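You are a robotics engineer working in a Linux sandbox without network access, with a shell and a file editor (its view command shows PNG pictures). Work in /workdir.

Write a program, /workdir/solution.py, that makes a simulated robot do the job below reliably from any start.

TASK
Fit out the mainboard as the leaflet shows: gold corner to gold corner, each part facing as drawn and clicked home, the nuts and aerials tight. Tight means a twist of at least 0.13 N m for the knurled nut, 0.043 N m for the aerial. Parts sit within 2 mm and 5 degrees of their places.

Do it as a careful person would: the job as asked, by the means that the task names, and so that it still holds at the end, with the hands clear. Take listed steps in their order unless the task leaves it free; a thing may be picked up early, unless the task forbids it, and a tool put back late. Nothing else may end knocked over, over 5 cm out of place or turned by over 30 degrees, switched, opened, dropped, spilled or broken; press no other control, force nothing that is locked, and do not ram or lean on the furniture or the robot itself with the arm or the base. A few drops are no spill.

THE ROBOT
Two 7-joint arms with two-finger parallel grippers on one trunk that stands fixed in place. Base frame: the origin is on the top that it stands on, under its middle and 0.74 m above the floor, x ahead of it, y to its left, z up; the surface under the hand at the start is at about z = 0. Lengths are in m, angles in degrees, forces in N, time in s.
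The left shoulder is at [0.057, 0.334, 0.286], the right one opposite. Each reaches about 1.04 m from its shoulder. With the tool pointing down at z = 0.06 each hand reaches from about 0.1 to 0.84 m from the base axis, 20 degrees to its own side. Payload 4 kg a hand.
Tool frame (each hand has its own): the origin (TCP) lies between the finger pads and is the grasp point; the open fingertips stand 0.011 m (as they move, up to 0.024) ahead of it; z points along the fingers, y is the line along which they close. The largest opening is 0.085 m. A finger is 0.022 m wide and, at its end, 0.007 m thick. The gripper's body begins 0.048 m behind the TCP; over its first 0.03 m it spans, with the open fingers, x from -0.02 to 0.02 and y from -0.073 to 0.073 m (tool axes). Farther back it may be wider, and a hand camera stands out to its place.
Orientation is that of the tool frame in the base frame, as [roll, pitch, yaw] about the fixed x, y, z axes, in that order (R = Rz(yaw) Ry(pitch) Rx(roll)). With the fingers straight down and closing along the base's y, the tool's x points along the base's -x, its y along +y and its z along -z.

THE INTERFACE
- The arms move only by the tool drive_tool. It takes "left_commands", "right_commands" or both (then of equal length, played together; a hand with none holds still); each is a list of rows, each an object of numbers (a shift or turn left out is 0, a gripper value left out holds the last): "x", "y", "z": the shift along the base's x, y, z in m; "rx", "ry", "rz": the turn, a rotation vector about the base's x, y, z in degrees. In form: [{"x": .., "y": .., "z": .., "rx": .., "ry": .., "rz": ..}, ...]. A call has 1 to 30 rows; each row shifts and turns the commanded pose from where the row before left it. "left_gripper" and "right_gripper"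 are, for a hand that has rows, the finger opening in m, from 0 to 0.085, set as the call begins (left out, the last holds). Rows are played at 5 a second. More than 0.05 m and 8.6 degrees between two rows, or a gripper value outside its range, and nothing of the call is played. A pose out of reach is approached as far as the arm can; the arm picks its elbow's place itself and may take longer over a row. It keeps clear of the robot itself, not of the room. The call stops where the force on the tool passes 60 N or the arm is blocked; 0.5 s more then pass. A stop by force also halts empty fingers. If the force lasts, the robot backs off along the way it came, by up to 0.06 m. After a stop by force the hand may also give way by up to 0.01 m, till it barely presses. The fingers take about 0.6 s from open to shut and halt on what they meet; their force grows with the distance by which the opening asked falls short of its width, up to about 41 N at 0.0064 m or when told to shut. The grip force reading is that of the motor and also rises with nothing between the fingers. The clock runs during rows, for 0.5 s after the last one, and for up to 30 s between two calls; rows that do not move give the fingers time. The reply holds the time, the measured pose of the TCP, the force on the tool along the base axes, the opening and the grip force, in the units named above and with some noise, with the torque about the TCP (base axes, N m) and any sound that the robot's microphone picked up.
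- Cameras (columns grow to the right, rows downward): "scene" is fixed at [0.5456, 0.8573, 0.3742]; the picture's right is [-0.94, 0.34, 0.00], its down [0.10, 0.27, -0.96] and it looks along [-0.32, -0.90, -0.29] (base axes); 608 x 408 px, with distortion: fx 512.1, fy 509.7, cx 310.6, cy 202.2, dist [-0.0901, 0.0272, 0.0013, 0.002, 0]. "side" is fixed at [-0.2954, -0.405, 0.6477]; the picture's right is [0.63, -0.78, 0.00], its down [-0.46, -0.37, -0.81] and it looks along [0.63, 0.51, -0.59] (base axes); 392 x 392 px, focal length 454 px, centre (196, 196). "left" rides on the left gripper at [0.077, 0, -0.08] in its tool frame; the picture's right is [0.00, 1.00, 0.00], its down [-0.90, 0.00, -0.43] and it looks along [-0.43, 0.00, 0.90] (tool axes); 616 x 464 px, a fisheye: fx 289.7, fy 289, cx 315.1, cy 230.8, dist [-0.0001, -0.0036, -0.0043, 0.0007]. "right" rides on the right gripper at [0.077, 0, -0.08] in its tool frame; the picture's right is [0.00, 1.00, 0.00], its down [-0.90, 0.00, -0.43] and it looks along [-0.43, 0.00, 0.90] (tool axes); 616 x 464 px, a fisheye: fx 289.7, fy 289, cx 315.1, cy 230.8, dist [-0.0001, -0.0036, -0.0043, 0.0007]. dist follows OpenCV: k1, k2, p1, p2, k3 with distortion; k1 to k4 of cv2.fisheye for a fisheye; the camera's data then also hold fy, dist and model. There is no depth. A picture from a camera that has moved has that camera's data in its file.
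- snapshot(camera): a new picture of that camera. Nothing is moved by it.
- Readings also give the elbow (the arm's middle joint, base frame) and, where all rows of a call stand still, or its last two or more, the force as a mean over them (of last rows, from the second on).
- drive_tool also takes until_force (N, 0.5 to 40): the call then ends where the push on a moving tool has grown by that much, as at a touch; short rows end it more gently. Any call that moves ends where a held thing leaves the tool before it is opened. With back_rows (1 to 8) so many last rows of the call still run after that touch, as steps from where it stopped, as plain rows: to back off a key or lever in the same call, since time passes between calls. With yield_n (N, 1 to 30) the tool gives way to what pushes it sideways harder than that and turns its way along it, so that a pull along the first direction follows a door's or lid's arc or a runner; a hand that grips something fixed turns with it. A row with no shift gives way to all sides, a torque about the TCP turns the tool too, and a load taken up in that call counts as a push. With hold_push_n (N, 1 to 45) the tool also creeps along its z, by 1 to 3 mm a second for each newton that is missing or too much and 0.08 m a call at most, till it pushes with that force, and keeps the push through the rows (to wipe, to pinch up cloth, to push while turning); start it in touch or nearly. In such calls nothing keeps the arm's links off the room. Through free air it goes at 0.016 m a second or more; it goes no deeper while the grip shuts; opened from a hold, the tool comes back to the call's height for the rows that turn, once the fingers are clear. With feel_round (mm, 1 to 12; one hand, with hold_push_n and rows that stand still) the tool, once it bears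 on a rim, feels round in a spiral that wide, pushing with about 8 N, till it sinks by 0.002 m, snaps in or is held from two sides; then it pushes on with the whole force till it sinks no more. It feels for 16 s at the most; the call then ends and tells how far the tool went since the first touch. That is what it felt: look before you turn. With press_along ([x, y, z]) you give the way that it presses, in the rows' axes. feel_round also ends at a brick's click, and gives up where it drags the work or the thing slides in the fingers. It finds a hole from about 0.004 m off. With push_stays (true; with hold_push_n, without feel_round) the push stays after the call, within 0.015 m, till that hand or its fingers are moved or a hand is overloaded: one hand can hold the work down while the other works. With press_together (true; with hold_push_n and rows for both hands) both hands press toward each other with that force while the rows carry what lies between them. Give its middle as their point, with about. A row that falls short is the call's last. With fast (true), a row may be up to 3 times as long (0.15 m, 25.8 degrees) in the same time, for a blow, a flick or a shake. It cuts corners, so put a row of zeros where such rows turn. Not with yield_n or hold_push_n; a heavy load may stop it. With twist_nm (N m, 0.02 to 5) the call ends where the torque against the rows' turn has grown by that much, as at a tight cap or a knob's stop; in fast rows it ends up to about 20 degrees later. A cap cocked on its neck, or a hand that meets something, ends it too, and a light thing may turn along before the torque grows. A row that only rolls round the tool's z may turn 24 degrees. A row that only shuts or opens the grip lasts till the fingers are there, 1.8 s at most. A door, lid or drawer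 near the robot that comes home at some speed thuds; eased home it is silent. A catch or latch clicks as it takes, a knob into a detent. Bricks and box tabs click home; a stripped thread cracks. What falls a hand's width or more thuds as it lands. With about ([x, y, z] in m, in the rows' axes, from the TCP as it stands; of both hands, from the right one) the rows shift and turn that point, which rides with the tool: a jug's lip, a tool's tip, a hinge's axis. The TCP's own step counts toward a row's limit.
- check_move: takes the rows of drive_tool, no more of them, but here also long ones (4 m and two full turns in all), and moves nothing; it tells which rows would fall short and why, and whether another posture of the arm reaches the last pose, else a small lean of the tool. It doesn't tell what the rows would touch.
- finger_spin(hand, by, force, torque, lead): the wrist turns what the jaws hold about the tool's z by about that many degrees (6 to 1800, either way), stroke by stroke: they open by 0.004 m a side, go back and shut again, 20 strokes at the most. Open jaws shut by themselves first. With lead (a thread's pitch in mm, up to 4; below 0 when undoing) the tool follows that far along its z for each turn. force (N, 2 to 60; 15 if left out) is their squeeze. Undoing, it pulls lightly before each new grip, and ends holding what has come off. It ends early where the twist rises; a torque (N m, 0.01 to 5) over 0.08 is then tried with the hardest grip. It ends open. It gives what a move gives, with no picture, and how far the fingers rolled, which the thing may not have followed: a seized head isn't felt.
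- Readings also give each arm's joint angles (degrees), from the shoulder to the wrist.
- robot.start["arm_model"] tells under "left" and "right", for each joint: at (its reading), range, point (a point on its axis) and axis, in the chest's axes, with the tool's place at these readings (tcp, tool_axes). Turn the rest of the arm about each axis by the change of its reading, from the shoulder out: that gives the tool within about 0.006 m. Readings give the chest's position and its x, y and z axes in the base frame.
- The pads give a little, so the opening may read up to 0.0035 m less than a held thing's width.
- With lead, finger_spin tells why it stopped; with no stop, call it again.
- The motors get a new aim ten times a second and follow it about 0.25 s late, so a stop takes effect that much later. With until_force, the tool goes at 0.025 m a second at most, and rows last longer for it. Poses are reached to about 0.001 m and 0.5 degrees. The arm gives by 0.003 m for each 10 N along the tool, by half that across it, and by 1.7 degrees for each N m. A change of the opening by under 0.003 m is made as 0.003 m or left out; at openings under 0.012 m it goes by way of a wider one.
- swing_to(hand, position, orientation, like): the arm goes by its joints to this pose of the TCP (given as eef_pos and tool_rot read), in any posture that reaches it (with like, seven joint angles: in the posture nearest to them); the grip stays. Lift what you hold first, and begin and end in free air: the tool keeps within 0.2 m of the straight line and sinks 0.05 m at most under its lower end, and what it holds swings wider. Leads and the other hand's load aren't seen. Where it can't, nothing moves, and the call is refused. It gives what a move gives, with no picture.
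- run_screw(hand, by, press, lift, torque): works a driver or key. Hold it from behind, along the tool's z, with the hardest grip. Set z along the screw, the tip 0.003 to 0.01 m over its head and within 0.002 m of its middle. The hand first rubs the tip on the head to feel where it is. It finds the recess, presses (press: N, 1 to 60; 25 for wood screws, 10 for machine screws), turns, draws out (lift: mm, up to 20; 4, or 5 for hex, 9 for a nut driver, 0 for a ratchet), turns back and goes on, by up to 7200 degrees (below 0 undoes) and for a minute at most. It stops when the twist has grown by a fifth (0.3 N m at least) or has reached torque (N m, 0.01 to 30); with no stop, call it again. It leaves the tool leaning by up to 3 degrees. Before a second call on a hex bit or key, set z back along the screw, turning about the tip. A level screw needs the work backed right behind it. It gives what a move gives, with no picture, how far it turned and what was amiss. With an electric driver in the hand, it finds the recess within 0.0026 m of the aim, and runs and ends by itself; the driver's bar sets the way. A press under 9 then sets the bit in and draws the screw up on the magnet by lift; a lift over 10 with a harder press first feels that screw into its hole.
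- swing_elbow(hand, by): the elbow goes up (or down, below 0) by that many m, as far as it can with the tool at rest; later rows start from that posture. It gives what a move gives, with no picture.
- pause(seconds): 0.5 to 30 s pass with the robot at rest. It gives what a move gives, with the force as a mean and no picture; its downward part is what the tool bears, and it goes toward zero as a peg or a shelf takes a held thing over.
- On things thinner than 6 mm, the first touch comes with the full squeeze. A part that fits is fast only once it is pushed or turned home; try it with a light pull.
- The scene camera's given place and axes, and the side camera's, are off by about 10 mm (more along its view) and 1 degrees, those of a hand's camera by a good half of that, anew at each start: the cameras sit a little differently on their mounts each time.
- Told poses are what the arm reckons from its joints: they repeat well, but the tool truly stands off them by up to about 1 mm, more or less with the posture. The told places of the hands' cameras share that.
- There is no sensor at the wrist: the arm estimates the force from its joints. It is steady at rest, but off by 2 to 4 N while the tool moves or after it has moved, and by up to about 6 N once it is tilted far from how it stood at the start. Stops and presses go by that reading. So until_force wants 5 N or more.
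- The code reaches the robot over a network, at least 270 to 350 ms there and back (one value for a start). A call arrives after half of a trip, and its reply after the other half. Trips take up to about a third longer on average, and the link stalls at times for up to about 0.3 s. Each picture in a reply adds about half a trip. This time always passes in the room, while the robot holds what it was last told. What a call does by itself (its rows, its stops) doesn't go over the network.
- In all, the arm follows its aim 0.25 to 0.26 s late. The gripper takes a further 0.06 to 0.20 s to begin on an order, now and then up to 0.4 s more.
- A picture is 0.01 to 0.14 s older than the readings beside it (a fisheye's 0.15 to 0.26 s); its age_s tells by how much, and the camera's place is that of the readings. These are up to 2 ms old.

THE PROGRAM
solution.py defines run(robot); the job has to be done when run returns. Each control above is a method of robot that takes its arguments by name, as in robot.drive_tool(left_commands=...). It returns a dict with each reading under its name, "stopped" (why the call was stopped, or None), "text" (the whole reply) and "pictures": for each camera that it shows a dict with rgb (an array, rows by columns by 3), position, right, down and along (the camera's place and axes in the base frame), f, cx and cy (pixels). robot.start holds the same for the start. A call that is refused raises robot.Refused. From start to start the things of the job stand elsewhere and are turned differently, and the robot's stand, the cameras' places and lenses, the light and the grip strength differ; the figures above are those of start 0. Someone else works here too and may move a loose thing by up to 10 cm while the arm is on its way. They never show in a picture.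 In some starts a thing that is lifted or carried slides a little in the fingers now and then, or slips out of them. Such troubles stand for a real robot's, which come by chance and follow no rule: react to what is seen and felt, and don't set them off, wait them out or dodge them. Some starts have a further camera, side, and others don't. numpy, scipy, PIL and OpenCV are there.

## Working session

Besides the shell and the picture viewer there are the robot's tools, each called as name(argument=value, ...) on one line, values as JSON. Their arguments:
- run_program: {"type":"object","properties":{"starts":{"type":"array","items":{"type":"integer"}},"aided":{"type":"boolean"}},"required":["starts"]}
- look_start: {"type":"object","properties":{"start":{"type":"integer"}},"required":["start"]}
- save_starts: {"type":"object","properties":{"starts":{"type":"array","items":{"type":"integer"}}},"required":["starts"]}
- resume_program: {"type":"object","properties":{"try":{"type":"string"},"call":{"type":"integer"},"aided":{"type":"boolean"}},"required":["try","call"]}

Start 0 reads:
clock: 0.0
left_eef_pos: [0.4662, 0.2794, 0.3229]
left_tool_rot: [179.9, 0.0, -180.0]
left_contact_force: [0.0, 0.0, 0.0]
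left_moment: [0.0, 0.0, 0.0]
left_gripper_width: 0.0853
left_finger_force: 0.1
left_joint angles: [-35.0, 25.0, -63.4, 86.0, 22.5, 82.8, 150.9]
left_elbow: [0.1961, 0.436, 0.67]
right_eef_pos: [0.4457, -0.1132, 0.2807]
right_tool_rot: [180.0, 0.0, -180.0]
right_contact_force: [0.0, 0.0, 0.0]
right_moment: [0.0, 0.0, 0.0]
right_gripper_width: 0.0853
right_finger_force: 0.1
right_joint angles: [5.3, 23.6, -35.3, 86.4, 13.9, 74.5, 137.9]
right_elbow: [0.2249, -0.3212, 0.673]
chest position: [0.0001, 0.0001, 0.2859]
chest axes: [[1.0, 0.0004, 0.0], [-0.0004, 1.0, 0.0], [0.0, 0.0, 1.0]]
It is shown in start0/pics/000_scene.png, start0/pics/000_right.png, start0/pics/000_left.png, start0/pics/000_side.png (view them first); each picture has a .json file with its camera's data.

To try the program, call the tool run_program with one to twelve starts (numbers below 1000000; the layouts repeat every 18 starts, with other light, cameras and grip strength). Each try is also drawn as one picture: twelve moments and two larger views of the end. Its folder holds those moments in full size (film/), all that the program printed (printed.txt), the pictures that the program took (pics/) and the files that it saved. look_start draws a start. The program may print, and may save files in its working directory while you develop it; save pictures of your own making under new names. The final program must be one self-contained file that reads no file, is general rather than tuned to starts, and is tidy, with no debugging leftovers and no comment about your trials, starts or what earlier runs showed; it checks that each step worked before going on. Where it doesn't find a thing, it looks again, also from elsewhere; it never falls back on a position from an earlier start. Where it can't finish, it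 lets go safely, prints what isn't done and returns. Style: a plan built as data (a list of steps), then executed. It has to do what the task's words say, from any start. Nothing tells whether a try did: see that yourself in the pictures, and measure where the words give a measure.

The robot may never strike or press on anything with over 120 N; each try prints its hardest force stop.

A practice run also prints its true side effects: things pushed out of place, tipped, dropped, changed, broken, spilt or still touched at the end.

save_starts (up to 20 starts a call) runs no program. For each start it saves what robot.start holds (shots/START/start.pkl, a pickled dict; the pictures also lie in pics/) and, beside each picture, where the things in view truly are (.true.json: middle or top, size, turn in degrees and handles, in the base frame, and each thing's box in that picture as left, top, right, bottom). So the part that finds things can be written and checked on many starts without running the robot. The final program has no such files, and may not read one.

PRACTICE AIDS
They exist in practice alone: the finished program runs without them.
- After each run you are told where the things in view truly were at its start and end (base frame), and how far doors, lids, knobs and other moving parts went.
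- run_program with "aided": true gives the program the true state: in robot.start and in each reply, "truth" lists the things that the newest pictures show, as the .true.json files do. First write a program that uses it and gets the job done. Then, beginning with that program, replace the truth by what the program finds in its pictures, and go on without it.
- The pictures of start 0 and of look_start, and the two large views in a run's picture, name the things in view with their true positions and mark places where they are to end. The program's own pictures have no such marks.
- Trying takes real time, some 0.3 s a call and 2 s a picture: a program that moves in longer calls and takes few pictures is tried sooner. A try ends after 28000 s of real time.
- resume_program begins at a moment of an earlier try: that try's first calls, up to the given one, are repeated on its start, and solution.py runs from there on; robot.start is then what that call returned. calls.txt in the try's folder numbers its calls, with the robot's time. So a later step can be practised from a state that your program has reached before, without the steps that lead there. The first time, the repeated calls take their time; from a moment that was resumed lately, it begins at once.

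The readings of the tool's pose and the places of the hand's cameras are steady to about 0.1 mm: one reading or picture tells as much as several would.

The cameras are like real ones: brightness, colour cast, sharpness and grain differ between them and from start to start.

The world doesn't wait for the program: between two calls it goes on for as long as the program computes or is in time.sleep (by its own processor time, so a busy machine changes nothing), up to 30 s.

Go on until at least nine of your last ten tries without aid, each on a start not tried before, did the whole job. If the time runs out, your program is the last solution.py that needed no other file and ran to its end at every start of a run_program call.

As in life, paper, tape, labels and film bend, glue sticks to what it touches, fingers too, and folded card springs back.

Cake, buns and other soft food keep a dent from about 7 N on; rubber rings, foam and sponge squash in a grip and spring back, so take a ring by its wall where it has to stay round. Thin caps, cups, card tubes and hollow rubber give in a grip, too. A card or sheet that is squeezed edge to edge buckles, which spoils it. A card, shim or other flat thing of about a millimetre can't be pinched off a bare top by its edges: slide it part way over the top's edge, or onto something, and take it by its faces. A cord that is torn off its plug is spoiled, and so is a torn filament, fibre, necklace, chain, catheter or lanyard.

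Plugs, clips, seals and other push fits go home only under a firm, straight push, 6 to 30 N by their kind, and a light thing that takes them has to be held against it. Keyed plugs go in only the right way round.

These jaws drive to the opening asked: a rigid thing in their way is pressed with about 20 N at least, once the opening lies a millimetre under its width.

```bash
cd /workdir; ls -laR . | head -60; nproc; free -g; python3 -c "import cv2, numpy, scipy, sys; print(cv2.__version__, numpy.__version__, scipy.__version__, sys.version)"
```

```text
.:
total 16
drwxr-xr-x  4 agent agent 4096 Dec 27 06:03 .
drwxr-xr-x 22 root  root  4096 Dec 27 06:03 ..
drwxr-xr-x  2 agent agent 4096 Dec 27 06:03 pics
drwxr-xr-x  3 agent agent 4096 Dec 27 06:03 start0

./pics:
total 8
drwxr-xr-x 2 agent agent 4096 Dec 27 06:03 .
drwxr-xr-x 4 agent agent 4096 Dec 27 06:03 ..

./start0:
total 12
drwxr-xr-x 3 agent agent 4096 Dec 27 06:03 .
drwxr-xr-x 4 agent agent 4096 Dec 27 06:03 ..
drwxr-xr-x 2 agent agent 4096 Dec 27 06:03 pics

./start0/pics:
total 1584
drwxr-xr-x 2 agent agent   4096 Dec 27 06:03 .
drwxr-xr-x 3 agent agent   4096 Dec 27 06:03 ..
-rw-r--r-- 1 agent agent    270 Jan  1  1970 000_left.json
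-rw-r--r-- 1 agent agent 415487 Jan  1  1970 000_left.png
-rw-r--r-- 1 agent agent    271 Jan  1  1970 000_right.json
-rw-r--r-- 1 agent agent 497884 Jan  1  1970 000_right.png
-rw-r--r-- 1 agent agent    272 Jan  1  1970 000_scene.json
-rw-r--r-- 1 agent agent 382211 Jan  1  1970 000_scene.png
-rw-r--r-- 1 agent agent    199 Jan  1  1970 000_side.json
-rw-r--r-- 1 agent agent 292595 Jan  1  1970 000_side.png
2
               total        used        free      shared  buff/cache   available
Mem:               3           0           3           0           0           3
Swap:              0           0           0
4.12.0 2.3.5 1.16.1 3.13.15 (main, Aug  5 2026, 12:25:43) [GCC 15.3.0]
```

View /workdir/start0/pics/000_scene.png

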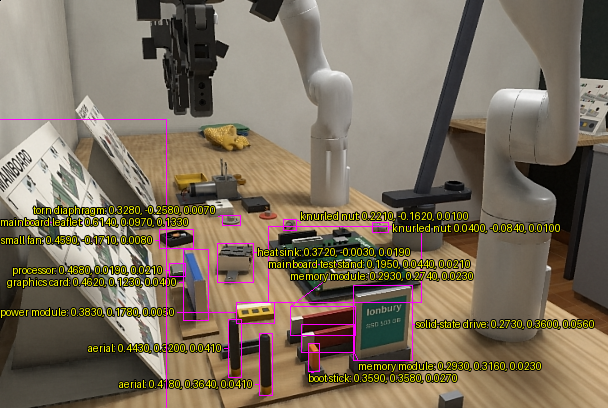

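View /workdir/start0/pics/000_right.png

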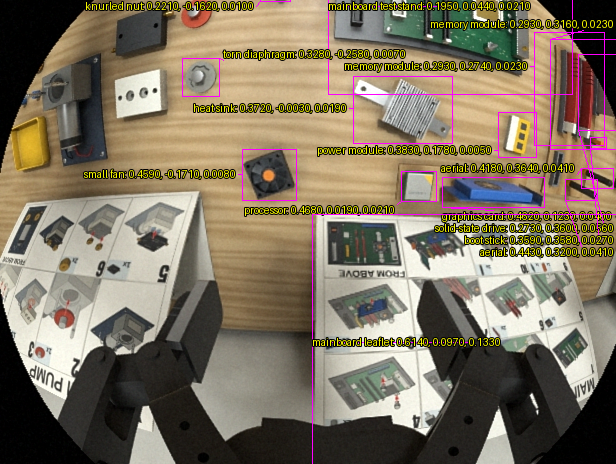

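View /workdir/start0/pics/000_left.png

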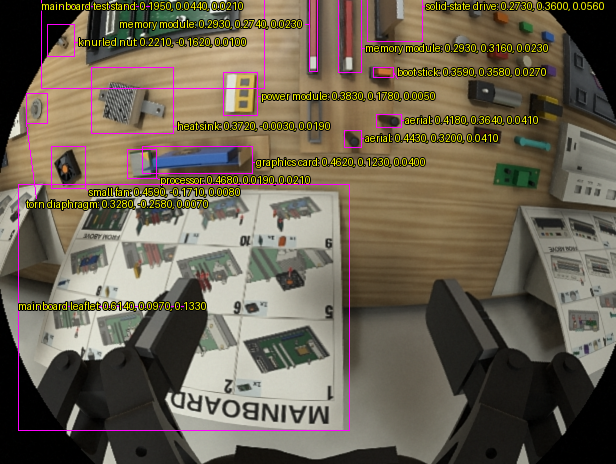

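View /workdir/start0/pics/000_side.png

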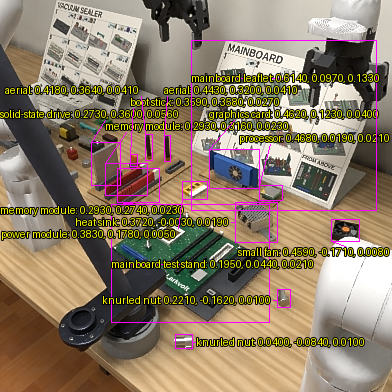

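save_starts(starts=[0,1,2,3,4,5,6,7,8,9,10,11,12,13,14,15,16,17])

```text
shots/0: start.pkl, pics/000_scene.true.json, pics/000_right.true.json, pics/000_left.true.json, pics/000_side.true.json
shots/1: start.pkl, pics/000_scene.true.json, pics/000_right.true.json, pics/000_left.true.json, pics/000_side.true.json
shots/2: start.pkl, pics/000_scene.true.json, pics/000_right.true.json, pics/000_left.true.json, pics/000_side.true.json
shots/3: start.pkl, pics/000_scene.true.json, pics/000_right.true.json, pics/000_left.true.json, pics/000_side.true.json
shots/4: start.pkl, pics/000_scene.true.json, pics/000_right.true.json, pics/000_left.true.json, pics/000_side.true.json
shots/5: start.pkl, pics/000_scene.true.json, pics/000_right.true.json, pics/000_left.true.json, pics/000_side.true.json
shots/6: start.pkl, pics/000_scene.true.json, pics/000_right.true.json, pics/000_left.true.json, pics/000_side.true.json
shots/7: start.pkl, pics/000_scene.true.json, pics/000_right.true.json, pics/000_left.true.json, pics/000_side.true.json
shots/8: start.pkl, pics/000_scene.true.json, pics/000_right.true.json, pics/000_left.true.json, pics/000_side.true.json
shots/9: start.pkl, pics/000_scene.true.json, pics/000_right.true.json, pics/000_left.true.json, pics/000_side.true.json
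shots/10: start.pkl, pics/000_scene.true.json, pics/000_right.true.json, pics/000_left.true.json, pics/000_side.true.json
shots/11: start.pkl, pics/000_scene.true.json, pics/000_right.true.json, pics/000_left.true.json, pics/000_side.true.json
shots/12: start.pkl, pics/000_scene.true.json, pics/000_right.true.json, pics/000_left.true.json, pics/000_side.true.json
shots/13: start.pkl, pics/000_scene.true.json, pics/000_right.true.json, pics/000_left.true.json, pics/000_side.true.json
shots/14: start.pkl, pics/000_scene.true.json, pics/000_right.true.json, pics/000_left.true.json, pics/000_side.true.json
shots/15: start.pkl, pics/000_scene.true.json, pics/000_right.true.json, pics/000_left.true.json, pics/000_side.true.json
shots/16: start.pkl, pics/000_scene.true.json, pics/000_right.true.json, pics/000_left.true.json, pics/000_side.true.json
shots/17: start.pkl, pics/000_scene.true.json, pics/000_right.true.json, pics/000_left.true.json, pics/000_side.true.json
```

```bash
cd /workdir; cat start0/pics/*.json; ls -R shots | head -40; cat shots/0/pics/000_scene.true.json
```

```text
{"position": [0.3891, 0.2798, 0.4025], "right": [-0.0013, 1.0, 0.0029], "down": [0.9028, -0.0001, 0.43], "along": [0.43, 0.0032, -0.9028], "f": 289.7, "cx": 315.1, "cy": 230.8, "fy": 289.0, "dist": [-0.0001, -0.0036, -0.0043, 0.0007], "model": "fisheye", "age_s": 0.193}{"position": [0.3704, -0.1132, 0.3599], "right": [-0.0009, 1.0, 0.0018], "down": [0.903, 0.0001, 0.4295], "along": [0.4295, 0.002, -0.903], "f": 289.7, "cx": 315.1, "cy": 230.8, "fy": 289.0, "dist": [-0.0001, -0.0036, -0.0043, 0.0007], "model": "fisheye", "age_s": 0.207}{"position": [0.5456, 0.8573, 0.3742], "right": [-0.9408, 0.3391, 0.0], "down": [0.0983, 0.2728, -0.957], "along": [-0.3245, -0.9003, -0.29], "f": 512.1, "cx":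 310.6, "cy": 202.2, "fy": 509.7, "dist": [-0.0901, 0.0272, 0.0013, 0.002, 0], "model": "radial", "age_s": 0.016}{"position": [-0.2954, -0.405, 0.6477], "right": [0.6314, -0.7754, 0.0], "down": [-0.4588, -0.3735, -0.8062], "along": [0.6252, 0.5091, -0.5916], "f": 454.1, "cx": 196.0, "cy": 196.0, "age_s": 0.041}shots:
0
1
10
11
12
13
14
15
16
17
2
3
4
5
6
7
8
9

shots/0:
pics
start.pkl

shots/0/pics:
000_left.json
000_left.png
000_left.true.json
000_right.json
000_right.png
000_right.true.json
000_scene.json
000_scene.png
000_scene.true.json
000_side.json
000_side.png
000_side.true.json

shots/1:
pics
{"time_s": 0.0, "things": [{"name": "mainboard test stand", "centre": [0.195, 0.044, 0.021], "size": [0.27, 0.19, 0.043], "yaw": -91.0, "tilt": 0, "foot_top_z": [0.0, 0.043], "box": [268, 226, 421, 302]}, {"name": "processor", "centre": [0.468, 0.019, 0.021], "size": [0.04, 0.04, 0.006], "yaw": -90.0, "tilt": 0, "foot_top_z": [0.018, 0.024], "box": [169, 263, 185, 276]}, {"name": "heat sink", "centre": [0.372, -0.003, 0.019], "size": [0.054, 0.134, 0.038], "yaw": 158.0, "tilt": 0, "foot_top_z": [0.0, 0.038], "box": [217, 243, 253, 282]}, {"name": "memory module", "centre": [0.293, 0.274, 0.023], "size": [0.007, 0.131, 0.034], "yaw": -90.0, "tilt": 2, "foot_top_z": [0.006, 0.04], "box": [290, 306, 355, 335]}, {"name": "memory module", "centre": [0.293, 0.316, 0.023], "size": [0.007, 0.131, 0.034], "yaw": -90.0, "tilt": 2, "foot_top_z": [0.006, 0.04], "box": [301, 324, 354, 352]}, {"name": "graphics card", "centre": [0.462, 0.123, 0.04], "size": [0.136, 0.016, 0.068], "yaw": -90.0, "tilt": 0, "foot_top_z": [0.006, 0.074], "box": [183, 249, 208, 320]}, {"name": "power module", "centre": [0.383, 0.178, 0.005], "size": [0.01, 0.051, 0.038], "yaw": 85.0, "tilt": 90, "foot_top_z":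 [0.0, 0.01], "box": [236, 302, 274, 323]}, {"name": "solid-state drive", "centre": [0.273, 0.36, 0.056], "size": [0.007, 0.07, 0.1], "yaw": -90.0, "tilt": 0, "foot_top_z": [0.006, 0.106], "box": [353, 285, 412, 360]}, {"name": "boot stick", "centre": [0.359, 0.358, 0.027], "size": [0.017, 0.008, 0.042], "yaw": -90.0, "tilt": 2, "foot_top_z": [0.006, 0.048], "box": [308, 343, 319, 371]}, {"name": "small fan", "centre": [0.459, -0.171, 0.008], "size": [0.05, 0.05, 0.015], "yaw": 109.0, "tilt": 0, "foot_top_z": [0.0, 0.015], "box": [159, 229, 193, 248]}, {"name": "knurled nut", "centre": [0.04, -0.084, 0.01], "size": [0.02, 0.02, 0.028], "yaw": 131.0, "tilt": 90, "foot_top_z": [0.0, 0.02], "box": [372, 222, 388, 232]}, {"name": "aerial", "centre": [0.443, 0.32, 0.041], "size": [0.012, 0.012, 0.07], "yaw": -90.0, "tilt": 0, "foot_top_z": [0.006, 0.076], "box": [228, 319, 241, 377]}, {"name": "knurled nut", "centre": [0.221, -0.162, 0.01], "size": [0.02, 0.02, 0.028], "yaw": 42.0, "tilt": 90, "foot_top_z": [0.0, 0.02], "box": [283, 219, 296, 230]}, {"name": "aerial", "centre": [0.418, 0.364, 0.041], "size": [0.012, 0.012, 0.07], "yaw": -90.0, "tilt": 0, "foot_top_z": [0.006, 0.076], "box": [259, 333, 272, 395]}, {"name": "mainboard leaflet", "centre": [0.614, 0.097, 0.133], "size": [0.42, 0.193, 0.265], "yaw": -91.0, "tilt": 0, "foot_top_z": [0.0, 0.265], "box": [-3, 119, 166, 416]}, {"name": "torn diaphragm", "centre": [0.328, -0.258, 0.007], "size": [0.042, 0.042, 0.014], "yaw": -90.0, "tilt": 0, "foot_top_z": [0.0, 0.014], "box": [222, 215, 240, 225]}]}
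```

```bash
cd /workdir; mkdir -p tools tmp; cat > tools/mont.py <<'E'
import sys, cv2, numpy as np
def mont(files, cols, out, scale=1.0, labels=None):
    ims=[cv2.imread(f) if isinstance(f,str) else f for f in files]
    ims=[cv2.resize(i,None,fx=scale,fy=scale,interpolation=cv2.INTER_CUBIC if scale>1 else cv2.INTER_AREA) for i in ims]
    h=max(i.shape[0] for i in ims); w=max(i.shape[1] for i in ims)
    rows=(len(ims)+cols-1)//cols
    M=np.zeros((rows*h,cols*w,3),np.uint8)
    for k,i in enumerate(ims):
        if i.ndim==2: i=cv2.cvtColor(i,cv2.COLOR_GRAY2BGR)
        i=i.copy()
        if labels: cv2.putText(i,str(labels[k]),(4,16),0,0.55,(0,255,255),2)
        M[k//cols*h:k//cols*h+i.shape[0],k%cols*w:k%cols*w+i.shape[1]]=i
    cv2.imwrite(out,M)
if __name__=='__main__':
    mont(sys.argv[4:],int(sys.argv[1]),sys.argv[2],float(sys.argv[3]))
E
python3 - <<'E'
import json,glob,pickle
for s in range(18):
    T={}
    for f in glob.glob(f'shots/{s}/pics/*.true.json'):
        for t in json.load(open(f))['things']:
            T[(t['name'],tuple(t['centre']))]=t
    d=pickle.load(open(f'shots/{s}/start.pkl','rb'))
    print('==',s,d['left_eef_pos'],d['right_eef_pos'], list(d['pictures']))
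    if s<4:
      for k in sorted(T):
        t=T[k]; print('  ',t['name'],t['centre'],t['size'],t['yaw'],t['tilt'],t['foot_top_z'], {a:b for a,b in t.items() if a not in('name','centre','size','yaw','tilt','foot_top_z','box')})
print(d.keys())
print({k:v for k,v in d.items() if k!='pictures'})
E
python3 tools/mont.py 3 tmp/m.png 1.6 shots/{0,1,2,3,4,5}/pics/000_side.png
```

```text
== 0 [0.4662, 0.2794, 0.3229] [0.4457, -0.1132, 0.2807] ['scene', 'right', 'left', 'side']
   aerial [0.418, 0.364, 0.041] [0.012, 0.012, 0.07] -90.0 0 [0.006, 0.076] {}
   aerial [0.443, 0.32, 0.041] [0.012, 0.012, 0.07] -90.0 0 [0.006, 0.076] {}
   boot stick [0.359, 0.358, 0.027] [0.017, 0.008, 0.042] -90.0 2 [0.006, 0.048] {}
   graphics card [0.462, 0.123, 0.04] [0.136, 0.016, 0.068] -90.0 0 [0.006, 0.074] {}
   heat sink [0.372, -0.003, 0.019] [0.054, 0.134, 0.038] 158.0 0 [0.0, 0.038] {}
   knurled nut [0.04, -0.084, 0.01] [0.02, 0.02, 0.028] 131.0 90 [0.0, 0.02] {}
   knurled nut [0.221, -0.162, 0.01] [0.02, 0.02, 0.028] 42.0 90 [0.0, 0.02] {}
   mainboard leaflet [0.614, 0.097, 0.133] [0.42, 0.193, 0.265] -91.0 0 [0.0, 0.265] {}
   mainboard test stand [0.195, 0.044, 0.021] [0.27, 0.19, 0.043] -91.0 0 [0.0, 0.043] {}
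   memory module [0.293, 0.274, 0.023] [0.007, 0.131, 0.034] -90.0 2 [0.006, 0.04] {}
   memory module [0.293, 0.316, 0.023] [0.007, 0.131, 0.034] -90.0 2 [0.006, 0.04] {}
   power module [0.383, 0.178, 0.005] [0.01, 0.051, 0.038] 85.0 90 [0.0, 0.01] {}
   processor [0.468, 0.019, 0.021] [0.04, 0.04, 0.006] -90.0 0 [0.018, 0.024] {}
   small fan [0.459, -0.171, 0.008] [0.05, 0.05, 0.015] 109.0 0 [0.0, 0.015] {}
   solid-state drive [0.273, 0.36, 0.056] [0.007, 0.07, 0.1] -90.0 0 [0.006, 0.106] {}
   torn diaphragm [0.328, -0.258, 0.007] [0.042, 0.042, 0.014] -90.0 0 [0.0, 0.014] {}
== 1 [0.4525, 0.0804, 0.3528] [0.4624, -0.2857, 0.3123] ['scene', 'right', 'left', 'side']
   aerial [0.418, 0.214, 0.041] [0.012, 0.012, 0.07] -90.0 0 [0.006, 0.076] {}
   aerial [0.443, 0.17, 0.041] [0.012, 0.012, 0.07] -90.0 0 [0.006, 0.076] {}
   boot stick [0.359, 0.208, 0.027] [0.017, 0.008, 0.042] -90.0 2 [0.006, 0.048] {}
   graphics card [0.462, -0.027, 0.04] [0.136, 0.016, 0.068] -90.0 0 [0.006, 0.074] {}
   heat sink [0.203, -0.264, 0.019] [0.054, 0.134, 0.038] -93.0 0 [0.0, 0.038] {}
   knurled nut [0.401, -0.308, 0.01] [0.02, 0.02, 0.028] -97.0 90 [0.0, 0.02] {}
   knurled nut [0.457, -0.303, 0.01] [0.02, 0.02, 0.028] 119.0 90 [0.0, 0.02] {}
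   mainboard leaflet [0.622, -0.06, 0.133] [0.42, 0.193, 0.265] -90.0 0 [0.0, 0.265] {}
   mainboard test stand [0.254, -0.07, 0.021] [0.27, 0.19, 0.043] 19.0 0 [0.0, 0.043] {}
   memory module [0.293, 0.124, 0.023] [0.007, 0.131, 0.034] -90.0 2 [0.006, 0.04] {}
   memory module [0.293, 0.166, 0.023] [0.007, 0.131, 0.034] -90.0 2 [0.006, 0.04] {}
   power module [0.482, 0.242, 0.009] [0.01, 0.051, 0.038] 90.0 101 [0.0, 0.018] {}
   processor [0.468, -0.131, 0.021] [0.04, 0.04, 0.006] -90.0 0 [0.018, 0.024] {}
   small fan [0.465, -0.193, 0.008] [0.05, 0.05, 0.015] -23.0 0 [0.0, 0.015] {}
   solid-state drive [0.273, 0.21, 0.056] [0.007, 0.07, 0.1] -90.0 0 [0.006, 0.106] {}
   torn diaphragm [0.328, -0.408, 0.007] [0.042, 0.042, 0.014] -90.0 0 [0.0, 0.014] {}
== 2 [0.4422, 0.391, 0.25] [0.4563, -0.0611, 0.2728] ['scene', 'right', 'left', 'side']
   aerial [0.418, 0.314, 0.041] [0.012, 0.012, 0.07] -90.0 0 [0.006, 0.076] {}
   aerial [0.443, 0.27, 0.041] [0.012, 0.012, 0.07] -90.0 0 [0.006, 0.076] {}
   boot stick [0.359, 0.308, 0.027] [0.017, 0.008, 0.042] -90.0 2 [0.006, 0.048] {}
   display module [0.426, 0.48, 0.007] [0.044, 0.02, 0.013] -90.0 0 [0.0, 0.013] {}
   graphics card [0.462, 0.073, 0.04] [0.136, 0.016, 0.068] -90.0 0 [0.006, 0.074] {}
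   heat sink [0.387, -0.2, 0.019] [0.054, 0.134, 0.038] 35.0 0 [0.0, 0.038] {}
   knurled nut [0.145, -0.022, 0.01] [0.02, 0.02, 0.028] -100.0 90 [0.0, 0.02] {}
   knurled nut [0.189, -0.144, 0.01] [0.02, 0.02, 0.028] -148.0 90 [0.0, 0.02] {}
   mainboard leaflet [0.615, 0.033, 0.133] [0.42, 0.193, 0.265] -91.0 0 [0.0, 0.265] {}
   mainboard test stand [0.307, 0.047, 0.021] [0.27, 0.19, 0.043] -95.0 0 [0.0, 0.043] {}
   memory module [0.293, 0.224, 0.023] [0.007, 0.131, 0.034] -90.0 2 [0.006, 0.04] {}
   memory module [0.293, 0.266, 0.023] [0.007, 0.131, 0.034] -90.0 2 [0.006, 0.04] {}
   power module [0.52, 0.354, 0.005] [0.01, 0.051, 0.038] -93.0 90 [0.0, 0.01] {}
   processor [0.468, -0.031, 0.021] [0.04, 0.04, 0.006] -90.0 0 [0.018, 0.024] {}
   small fan [0.118, -0.189, 0.008] [0.05, 0.05, 0.015] -114.0 0 [0.0, 0.015] {}
   solid-state drive [0.273, 0.31, 0.056] [0.007, 0.07, 0.1] -90.0 0 [0.006, 0.106] {}
== 3 [0.4771, 0.2598, 0.3143] [0.4321, -0.1572, 0.316] ['scene', 'right', 'left', 'side']
   aerial [0.418, 0.214, 0.041] [0.012, 0.012, 0.07] -90.0 0 [0.006, 0.076] {}
   aerial [0.443, 0.17, 0.041] [0.012, 0.012, 0.07] -90.0 0 [0.006, 0.076] {}
   boot stick [0.359, 0.208, 0.027] [0.017, 0.008, 0.042] -90.0 2 [0.006, 0.048] {}
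   display module [0.426, 0.38, 0.007] [0.044, 0.02, 0.013] -90.0 0 [0.0, 0.013] {}
   graphics card [0.462, -0.027, 0.04] [0.136, 0.016, 0.068] -90.0 0 [0.006, 0.074] {}
   heat sink [0.087, -0.155, 0.019] [0.054, 0.134, 0.038] 169.0 0 [0.0, 0.038] {}
   knurled nut [0.159, -0.007, 0.01] [0.02, 0.02, 0.028] -84.0 90 [0.0, 0.02] {}
   knurled nut [0.442, -0.216, 0.01] [0.02, 0.02, 0.028] 119.0 90 [0.0, 0.02] {}
   mainboard leaflet [0.622, -0.059, 0.133] [0.42, 0.193, 0.265] -89.0 0 [0.0, 0.265] {}
   mainboard test stand [0.303, -0.06, 0.021] [0.27, 0.19, 0.043] -91.0 0 [0.0, 0.043] {}
   memory module [0.293, 0.124, 0.023] [0.007, 0.131, 0.034] -90.0 2 [0.006, 0.04] {}
   memory module [0.293, 0.166, 0.023] [0.007, 0.131, 0.034] -90.0 2 [0.006, 0.04] {}
   power module [0.344, 0.267, 0.005] [0.01, 0.051, 0.038] -107.0 90 [0.0, 0.01] {}
   processor [0.47, -0.133, 0.021] [0.04, 0.04, 0.006] -95.0 0 [0.018, 0.024] {}
   small fan [0.283, -0.252, 0.008] [0.05, 0.05, 0.015] 71.0 0 [0.0, 0.015] {}
   solid-state drive [0.273, 0.21, 0.056] [0.007, 0.07, 0.1] -90.0 0 [0.006, 0.106] {}
== 4 [0.4638, 0.2834, 0.3334] [0.4405, -0.1313, 0.2577] ['scene', 'right', 'left', 'side']
== 5 [0.4239, 0.1765, 0.3279] [0.4385, -0.1386, 0.2807] ['scene', 'right', 'left', 'side']
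== 6 [0.4195, 0.3457, 0.342] [0.3764, -0.0039, 0.3442] ['scene', 'right', 'left', 'side']
== 7 [0.479, 0.2579, 0.3339] [0.4503, -0.0926, 0.2738] ['scene', 'right', 'left', 'side']
== 8 [0.4685, 0.2756, 0.3194] [0.4531, -0.0789, 0.3015] ['scene', 'right', 'left', 'side']
== 9 [0.384, 0.2531, 0.3391] [0.4424, -0.1252, 0.276] ['scene', 'right', 'left', 'side']
== 10 [0.5356, 0.0894, 0.2662] [0.3756, -0.2652, 0.3287] ['scene', 'right', 'left', 'side']
== 11 [0.4951, 0.3847, 0.3035] [0.4532, -0.0778, 0.3281] ['scene', 'right', 'left', 'side']
== 12 [0.4333, 0.154, 0.305] [0.4787, -0.2579, 0.2855] ['scene', 'right', 'left', 'side']
== 13 [0.3874, 0.2473, 0.3444] [0.3651, -0.0895, 0.3338] ['scene', 'right', 'left', 'side']
== 14 [0.4453, 0.1142, 0.2899] [0.4707, -0.2721, 0.3329] ['scene', 'right', 'left', 'side']
== 15 [0.436, 0.3243, 0.2608] [0.452, -0.0863, 0.2625] ['scene', 'right', 'left', 'side']
== 16 [0.4179, 0.1907, 0.32] [0.4358, -0.1462, 0.2914] ['scene', 'right', 'left', 'side']
== 17 [0.4146, 0.4398, 0.3241] [0.3762, 0.0197, 0.2639] ['scene', 'right', 'left', 'side']
dict_keys(['stopped', 'text', 'clock', 'left_eef_pos', 'left_tool_rot', 'left_contact_force', 'left_moment', 'left_gripper_width', 'left_finger_force', 'left_joint angles', 'left_elbow', 'right_eef_pos', 'right_tool_rot', 'right_contact_force', 'right_moment', 'right_gripper_width', 'right_finger_force', 'right_joint angles', 'right_elbow', 'chest position', 'chest axes', 'pictures', 'arm_model'])
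{'stopped': None, 'text': 'clock: 0.0\nleft_eef_pos: [0.4146, 0.4398, 0.3241]\nleft_tool_rot: [-180.0, 0.0, -180.0]\nleft_contact_force: [0.0, 0.0, 0.0]\nleft_moment: [0.0, 0.0, 0.0]\nleft_gripper_width: 0.0853\nleft_finger_force: 0.1\nleft_joint angles: [29.0, 11.8, 57.2, 95.0, -10.1, 78.7, -150.3]\nleft_elbow: [0.1438, 0.2929, 0.697]\nright_eef_pos: [0.3762, 0.0197, 0.2639]\nright_tool_rot: [-180.0, 0.0, -179.9]\nright_contact_force: [0.0, 0.0, 0.0]\nright_moment: [0.0, 0.0, 0.0]\nright_gripper_width: 0.0853\nright_finger_force: 0.1\nright_joint angles: [47.6, 24.1, -0.2, 83.7, 0.1, 72.2, 132.2]\nright_elbow: [0.1801, -0.207, 0.6699]\nchest position: [0.0, 0.0, 0.2856]\nchest axes: [[1.0, 0.0004, 0.0], [-0.0004, 1.0, 0.0], [0.0, 0.0, 1.0]]', 'clock': 0.0, 'left_eef_pos': [0.4146, 0.4398, 0.3241], 'left_tool_rot': [-180.0, 0.0, -180.0], 'left_contact_force': [0.0, 0.0, 0.0], 'left_moment': [0.0, 0.0, 0.0], 'left_gripper_width': 0.0853, 'left_finger_force': 0.1, 'left_joint angles': [29.0, 11.8, 57.2, 95.0, -10.1, 78.7, -150.3], 'left_elbow': [0.1438, 0.2929, 0.697], 'right_eef_pos': [0.3762, 0.0197, 0.2639], 'right_tool_rot': [-180.0, 0.0, -179.9], 'right_contact_force': [0.0, 0.0, 0.0], 'right_moment': [0.0, 0.0, 0.0], 'right_gripper_width': 0.0853, 'right_finger_force': 0.1, 'right_joint angles': [47.6, 24.1, -0.2, 83.7, 0.1, 72.2, 132.2], 'right_elbow': [0.1801, -0.207, 0.6699], 'chest position': [0.0, 0.0, 0.2856], 'chest axes': [[1.0, 0.0004, 0.0], [-0.0004, 1.0, 0.0], [0.0, 0.0, 1.0]], 'arm_model': {'left': {'at': [28.98, 11.84, 57.24, 95.03, -10.13, 78.69, -150.28], 'range': [[-175.0, 175.0], [-126.0, 126.0], [-175.0, 175.0], [2.0, 145.0], [-175.0, 175.0], [-117.0, 117.0], [-175.0, 175.0]], 'point': [[0.06, 0.33, -0.1283], [0.0626, 0.3347, 0.0], [0.1035, 0.3194,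 0.2059], [0.1442, 0.2929, 0.4107], [0.3246, 0.3886, 0.3687], [0.4149, 0.4399, 0.3479], [0.4149, 0.4398, 0.1804]], 'axis': [[0.0, 0.0, -1.0], [0.4845, 0.8748, 0.0], [0.1796, -0.0994, 0.9787], [-0.4578, 0.8721, 0.1726], [0.8516, 0.4859, -0.1964], [-0.4956, 0.8686, 0.0001], [-0.0003, 0.0, -1.0]], 'slides': [False, False, False, False, False, False, False], 'tcp': [0.4149, 0.4398, 0.0384], 'tool_axes': [[-1.0, 0.0003, 0.0003], [0.0003, 1.0, 0.0], [-0.0003, 0.0, -1.0]]}, 'right': {'at': [47.59, 24.13, -0.22, 83.69, 0.13, 72.18, 132.24], 'range': [[-175.0, 175.0], [-126.0, 126.0], [-175.0, 175.0], [2.0, 145.0], [-175.0, 175.0], [-117.0, 117.0], [-175.0, 175.0]], 'point': [[0.06, -0.33, -0.1283], [0.064, -0.3336, 0.0], [0.1267, -0.2744, 0.192], [0.18, -0.2067, 0.384], [0.3085, -0.0553, 0.3203], [0.3761, 0.0195, 0.2878], [0.376, 0.0196, 0.1204]], 'axis': [[0.0, 0.0, 1.0], [-0.7383, 0.6745, 0.0], [-0.2757, -0.3018, -0.9126], [-0.7407, 0.6719, 0.0016], [-0.6393, -0.7055, 0.3061], [-0.7412, 0.6713, -0.0006], [-0.0005, 0.0004, 1.0]], 'slides': [False, False, False, False, False, False, False], 'tcp': [0.3761, 0.0195, -0.0217], 'tool_axes': [[-1.0, -0.0013, -0.0005], [-0.0013, 1.0, -0.0004], [0.0005, -0.0004, -1.0]]}}}
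```

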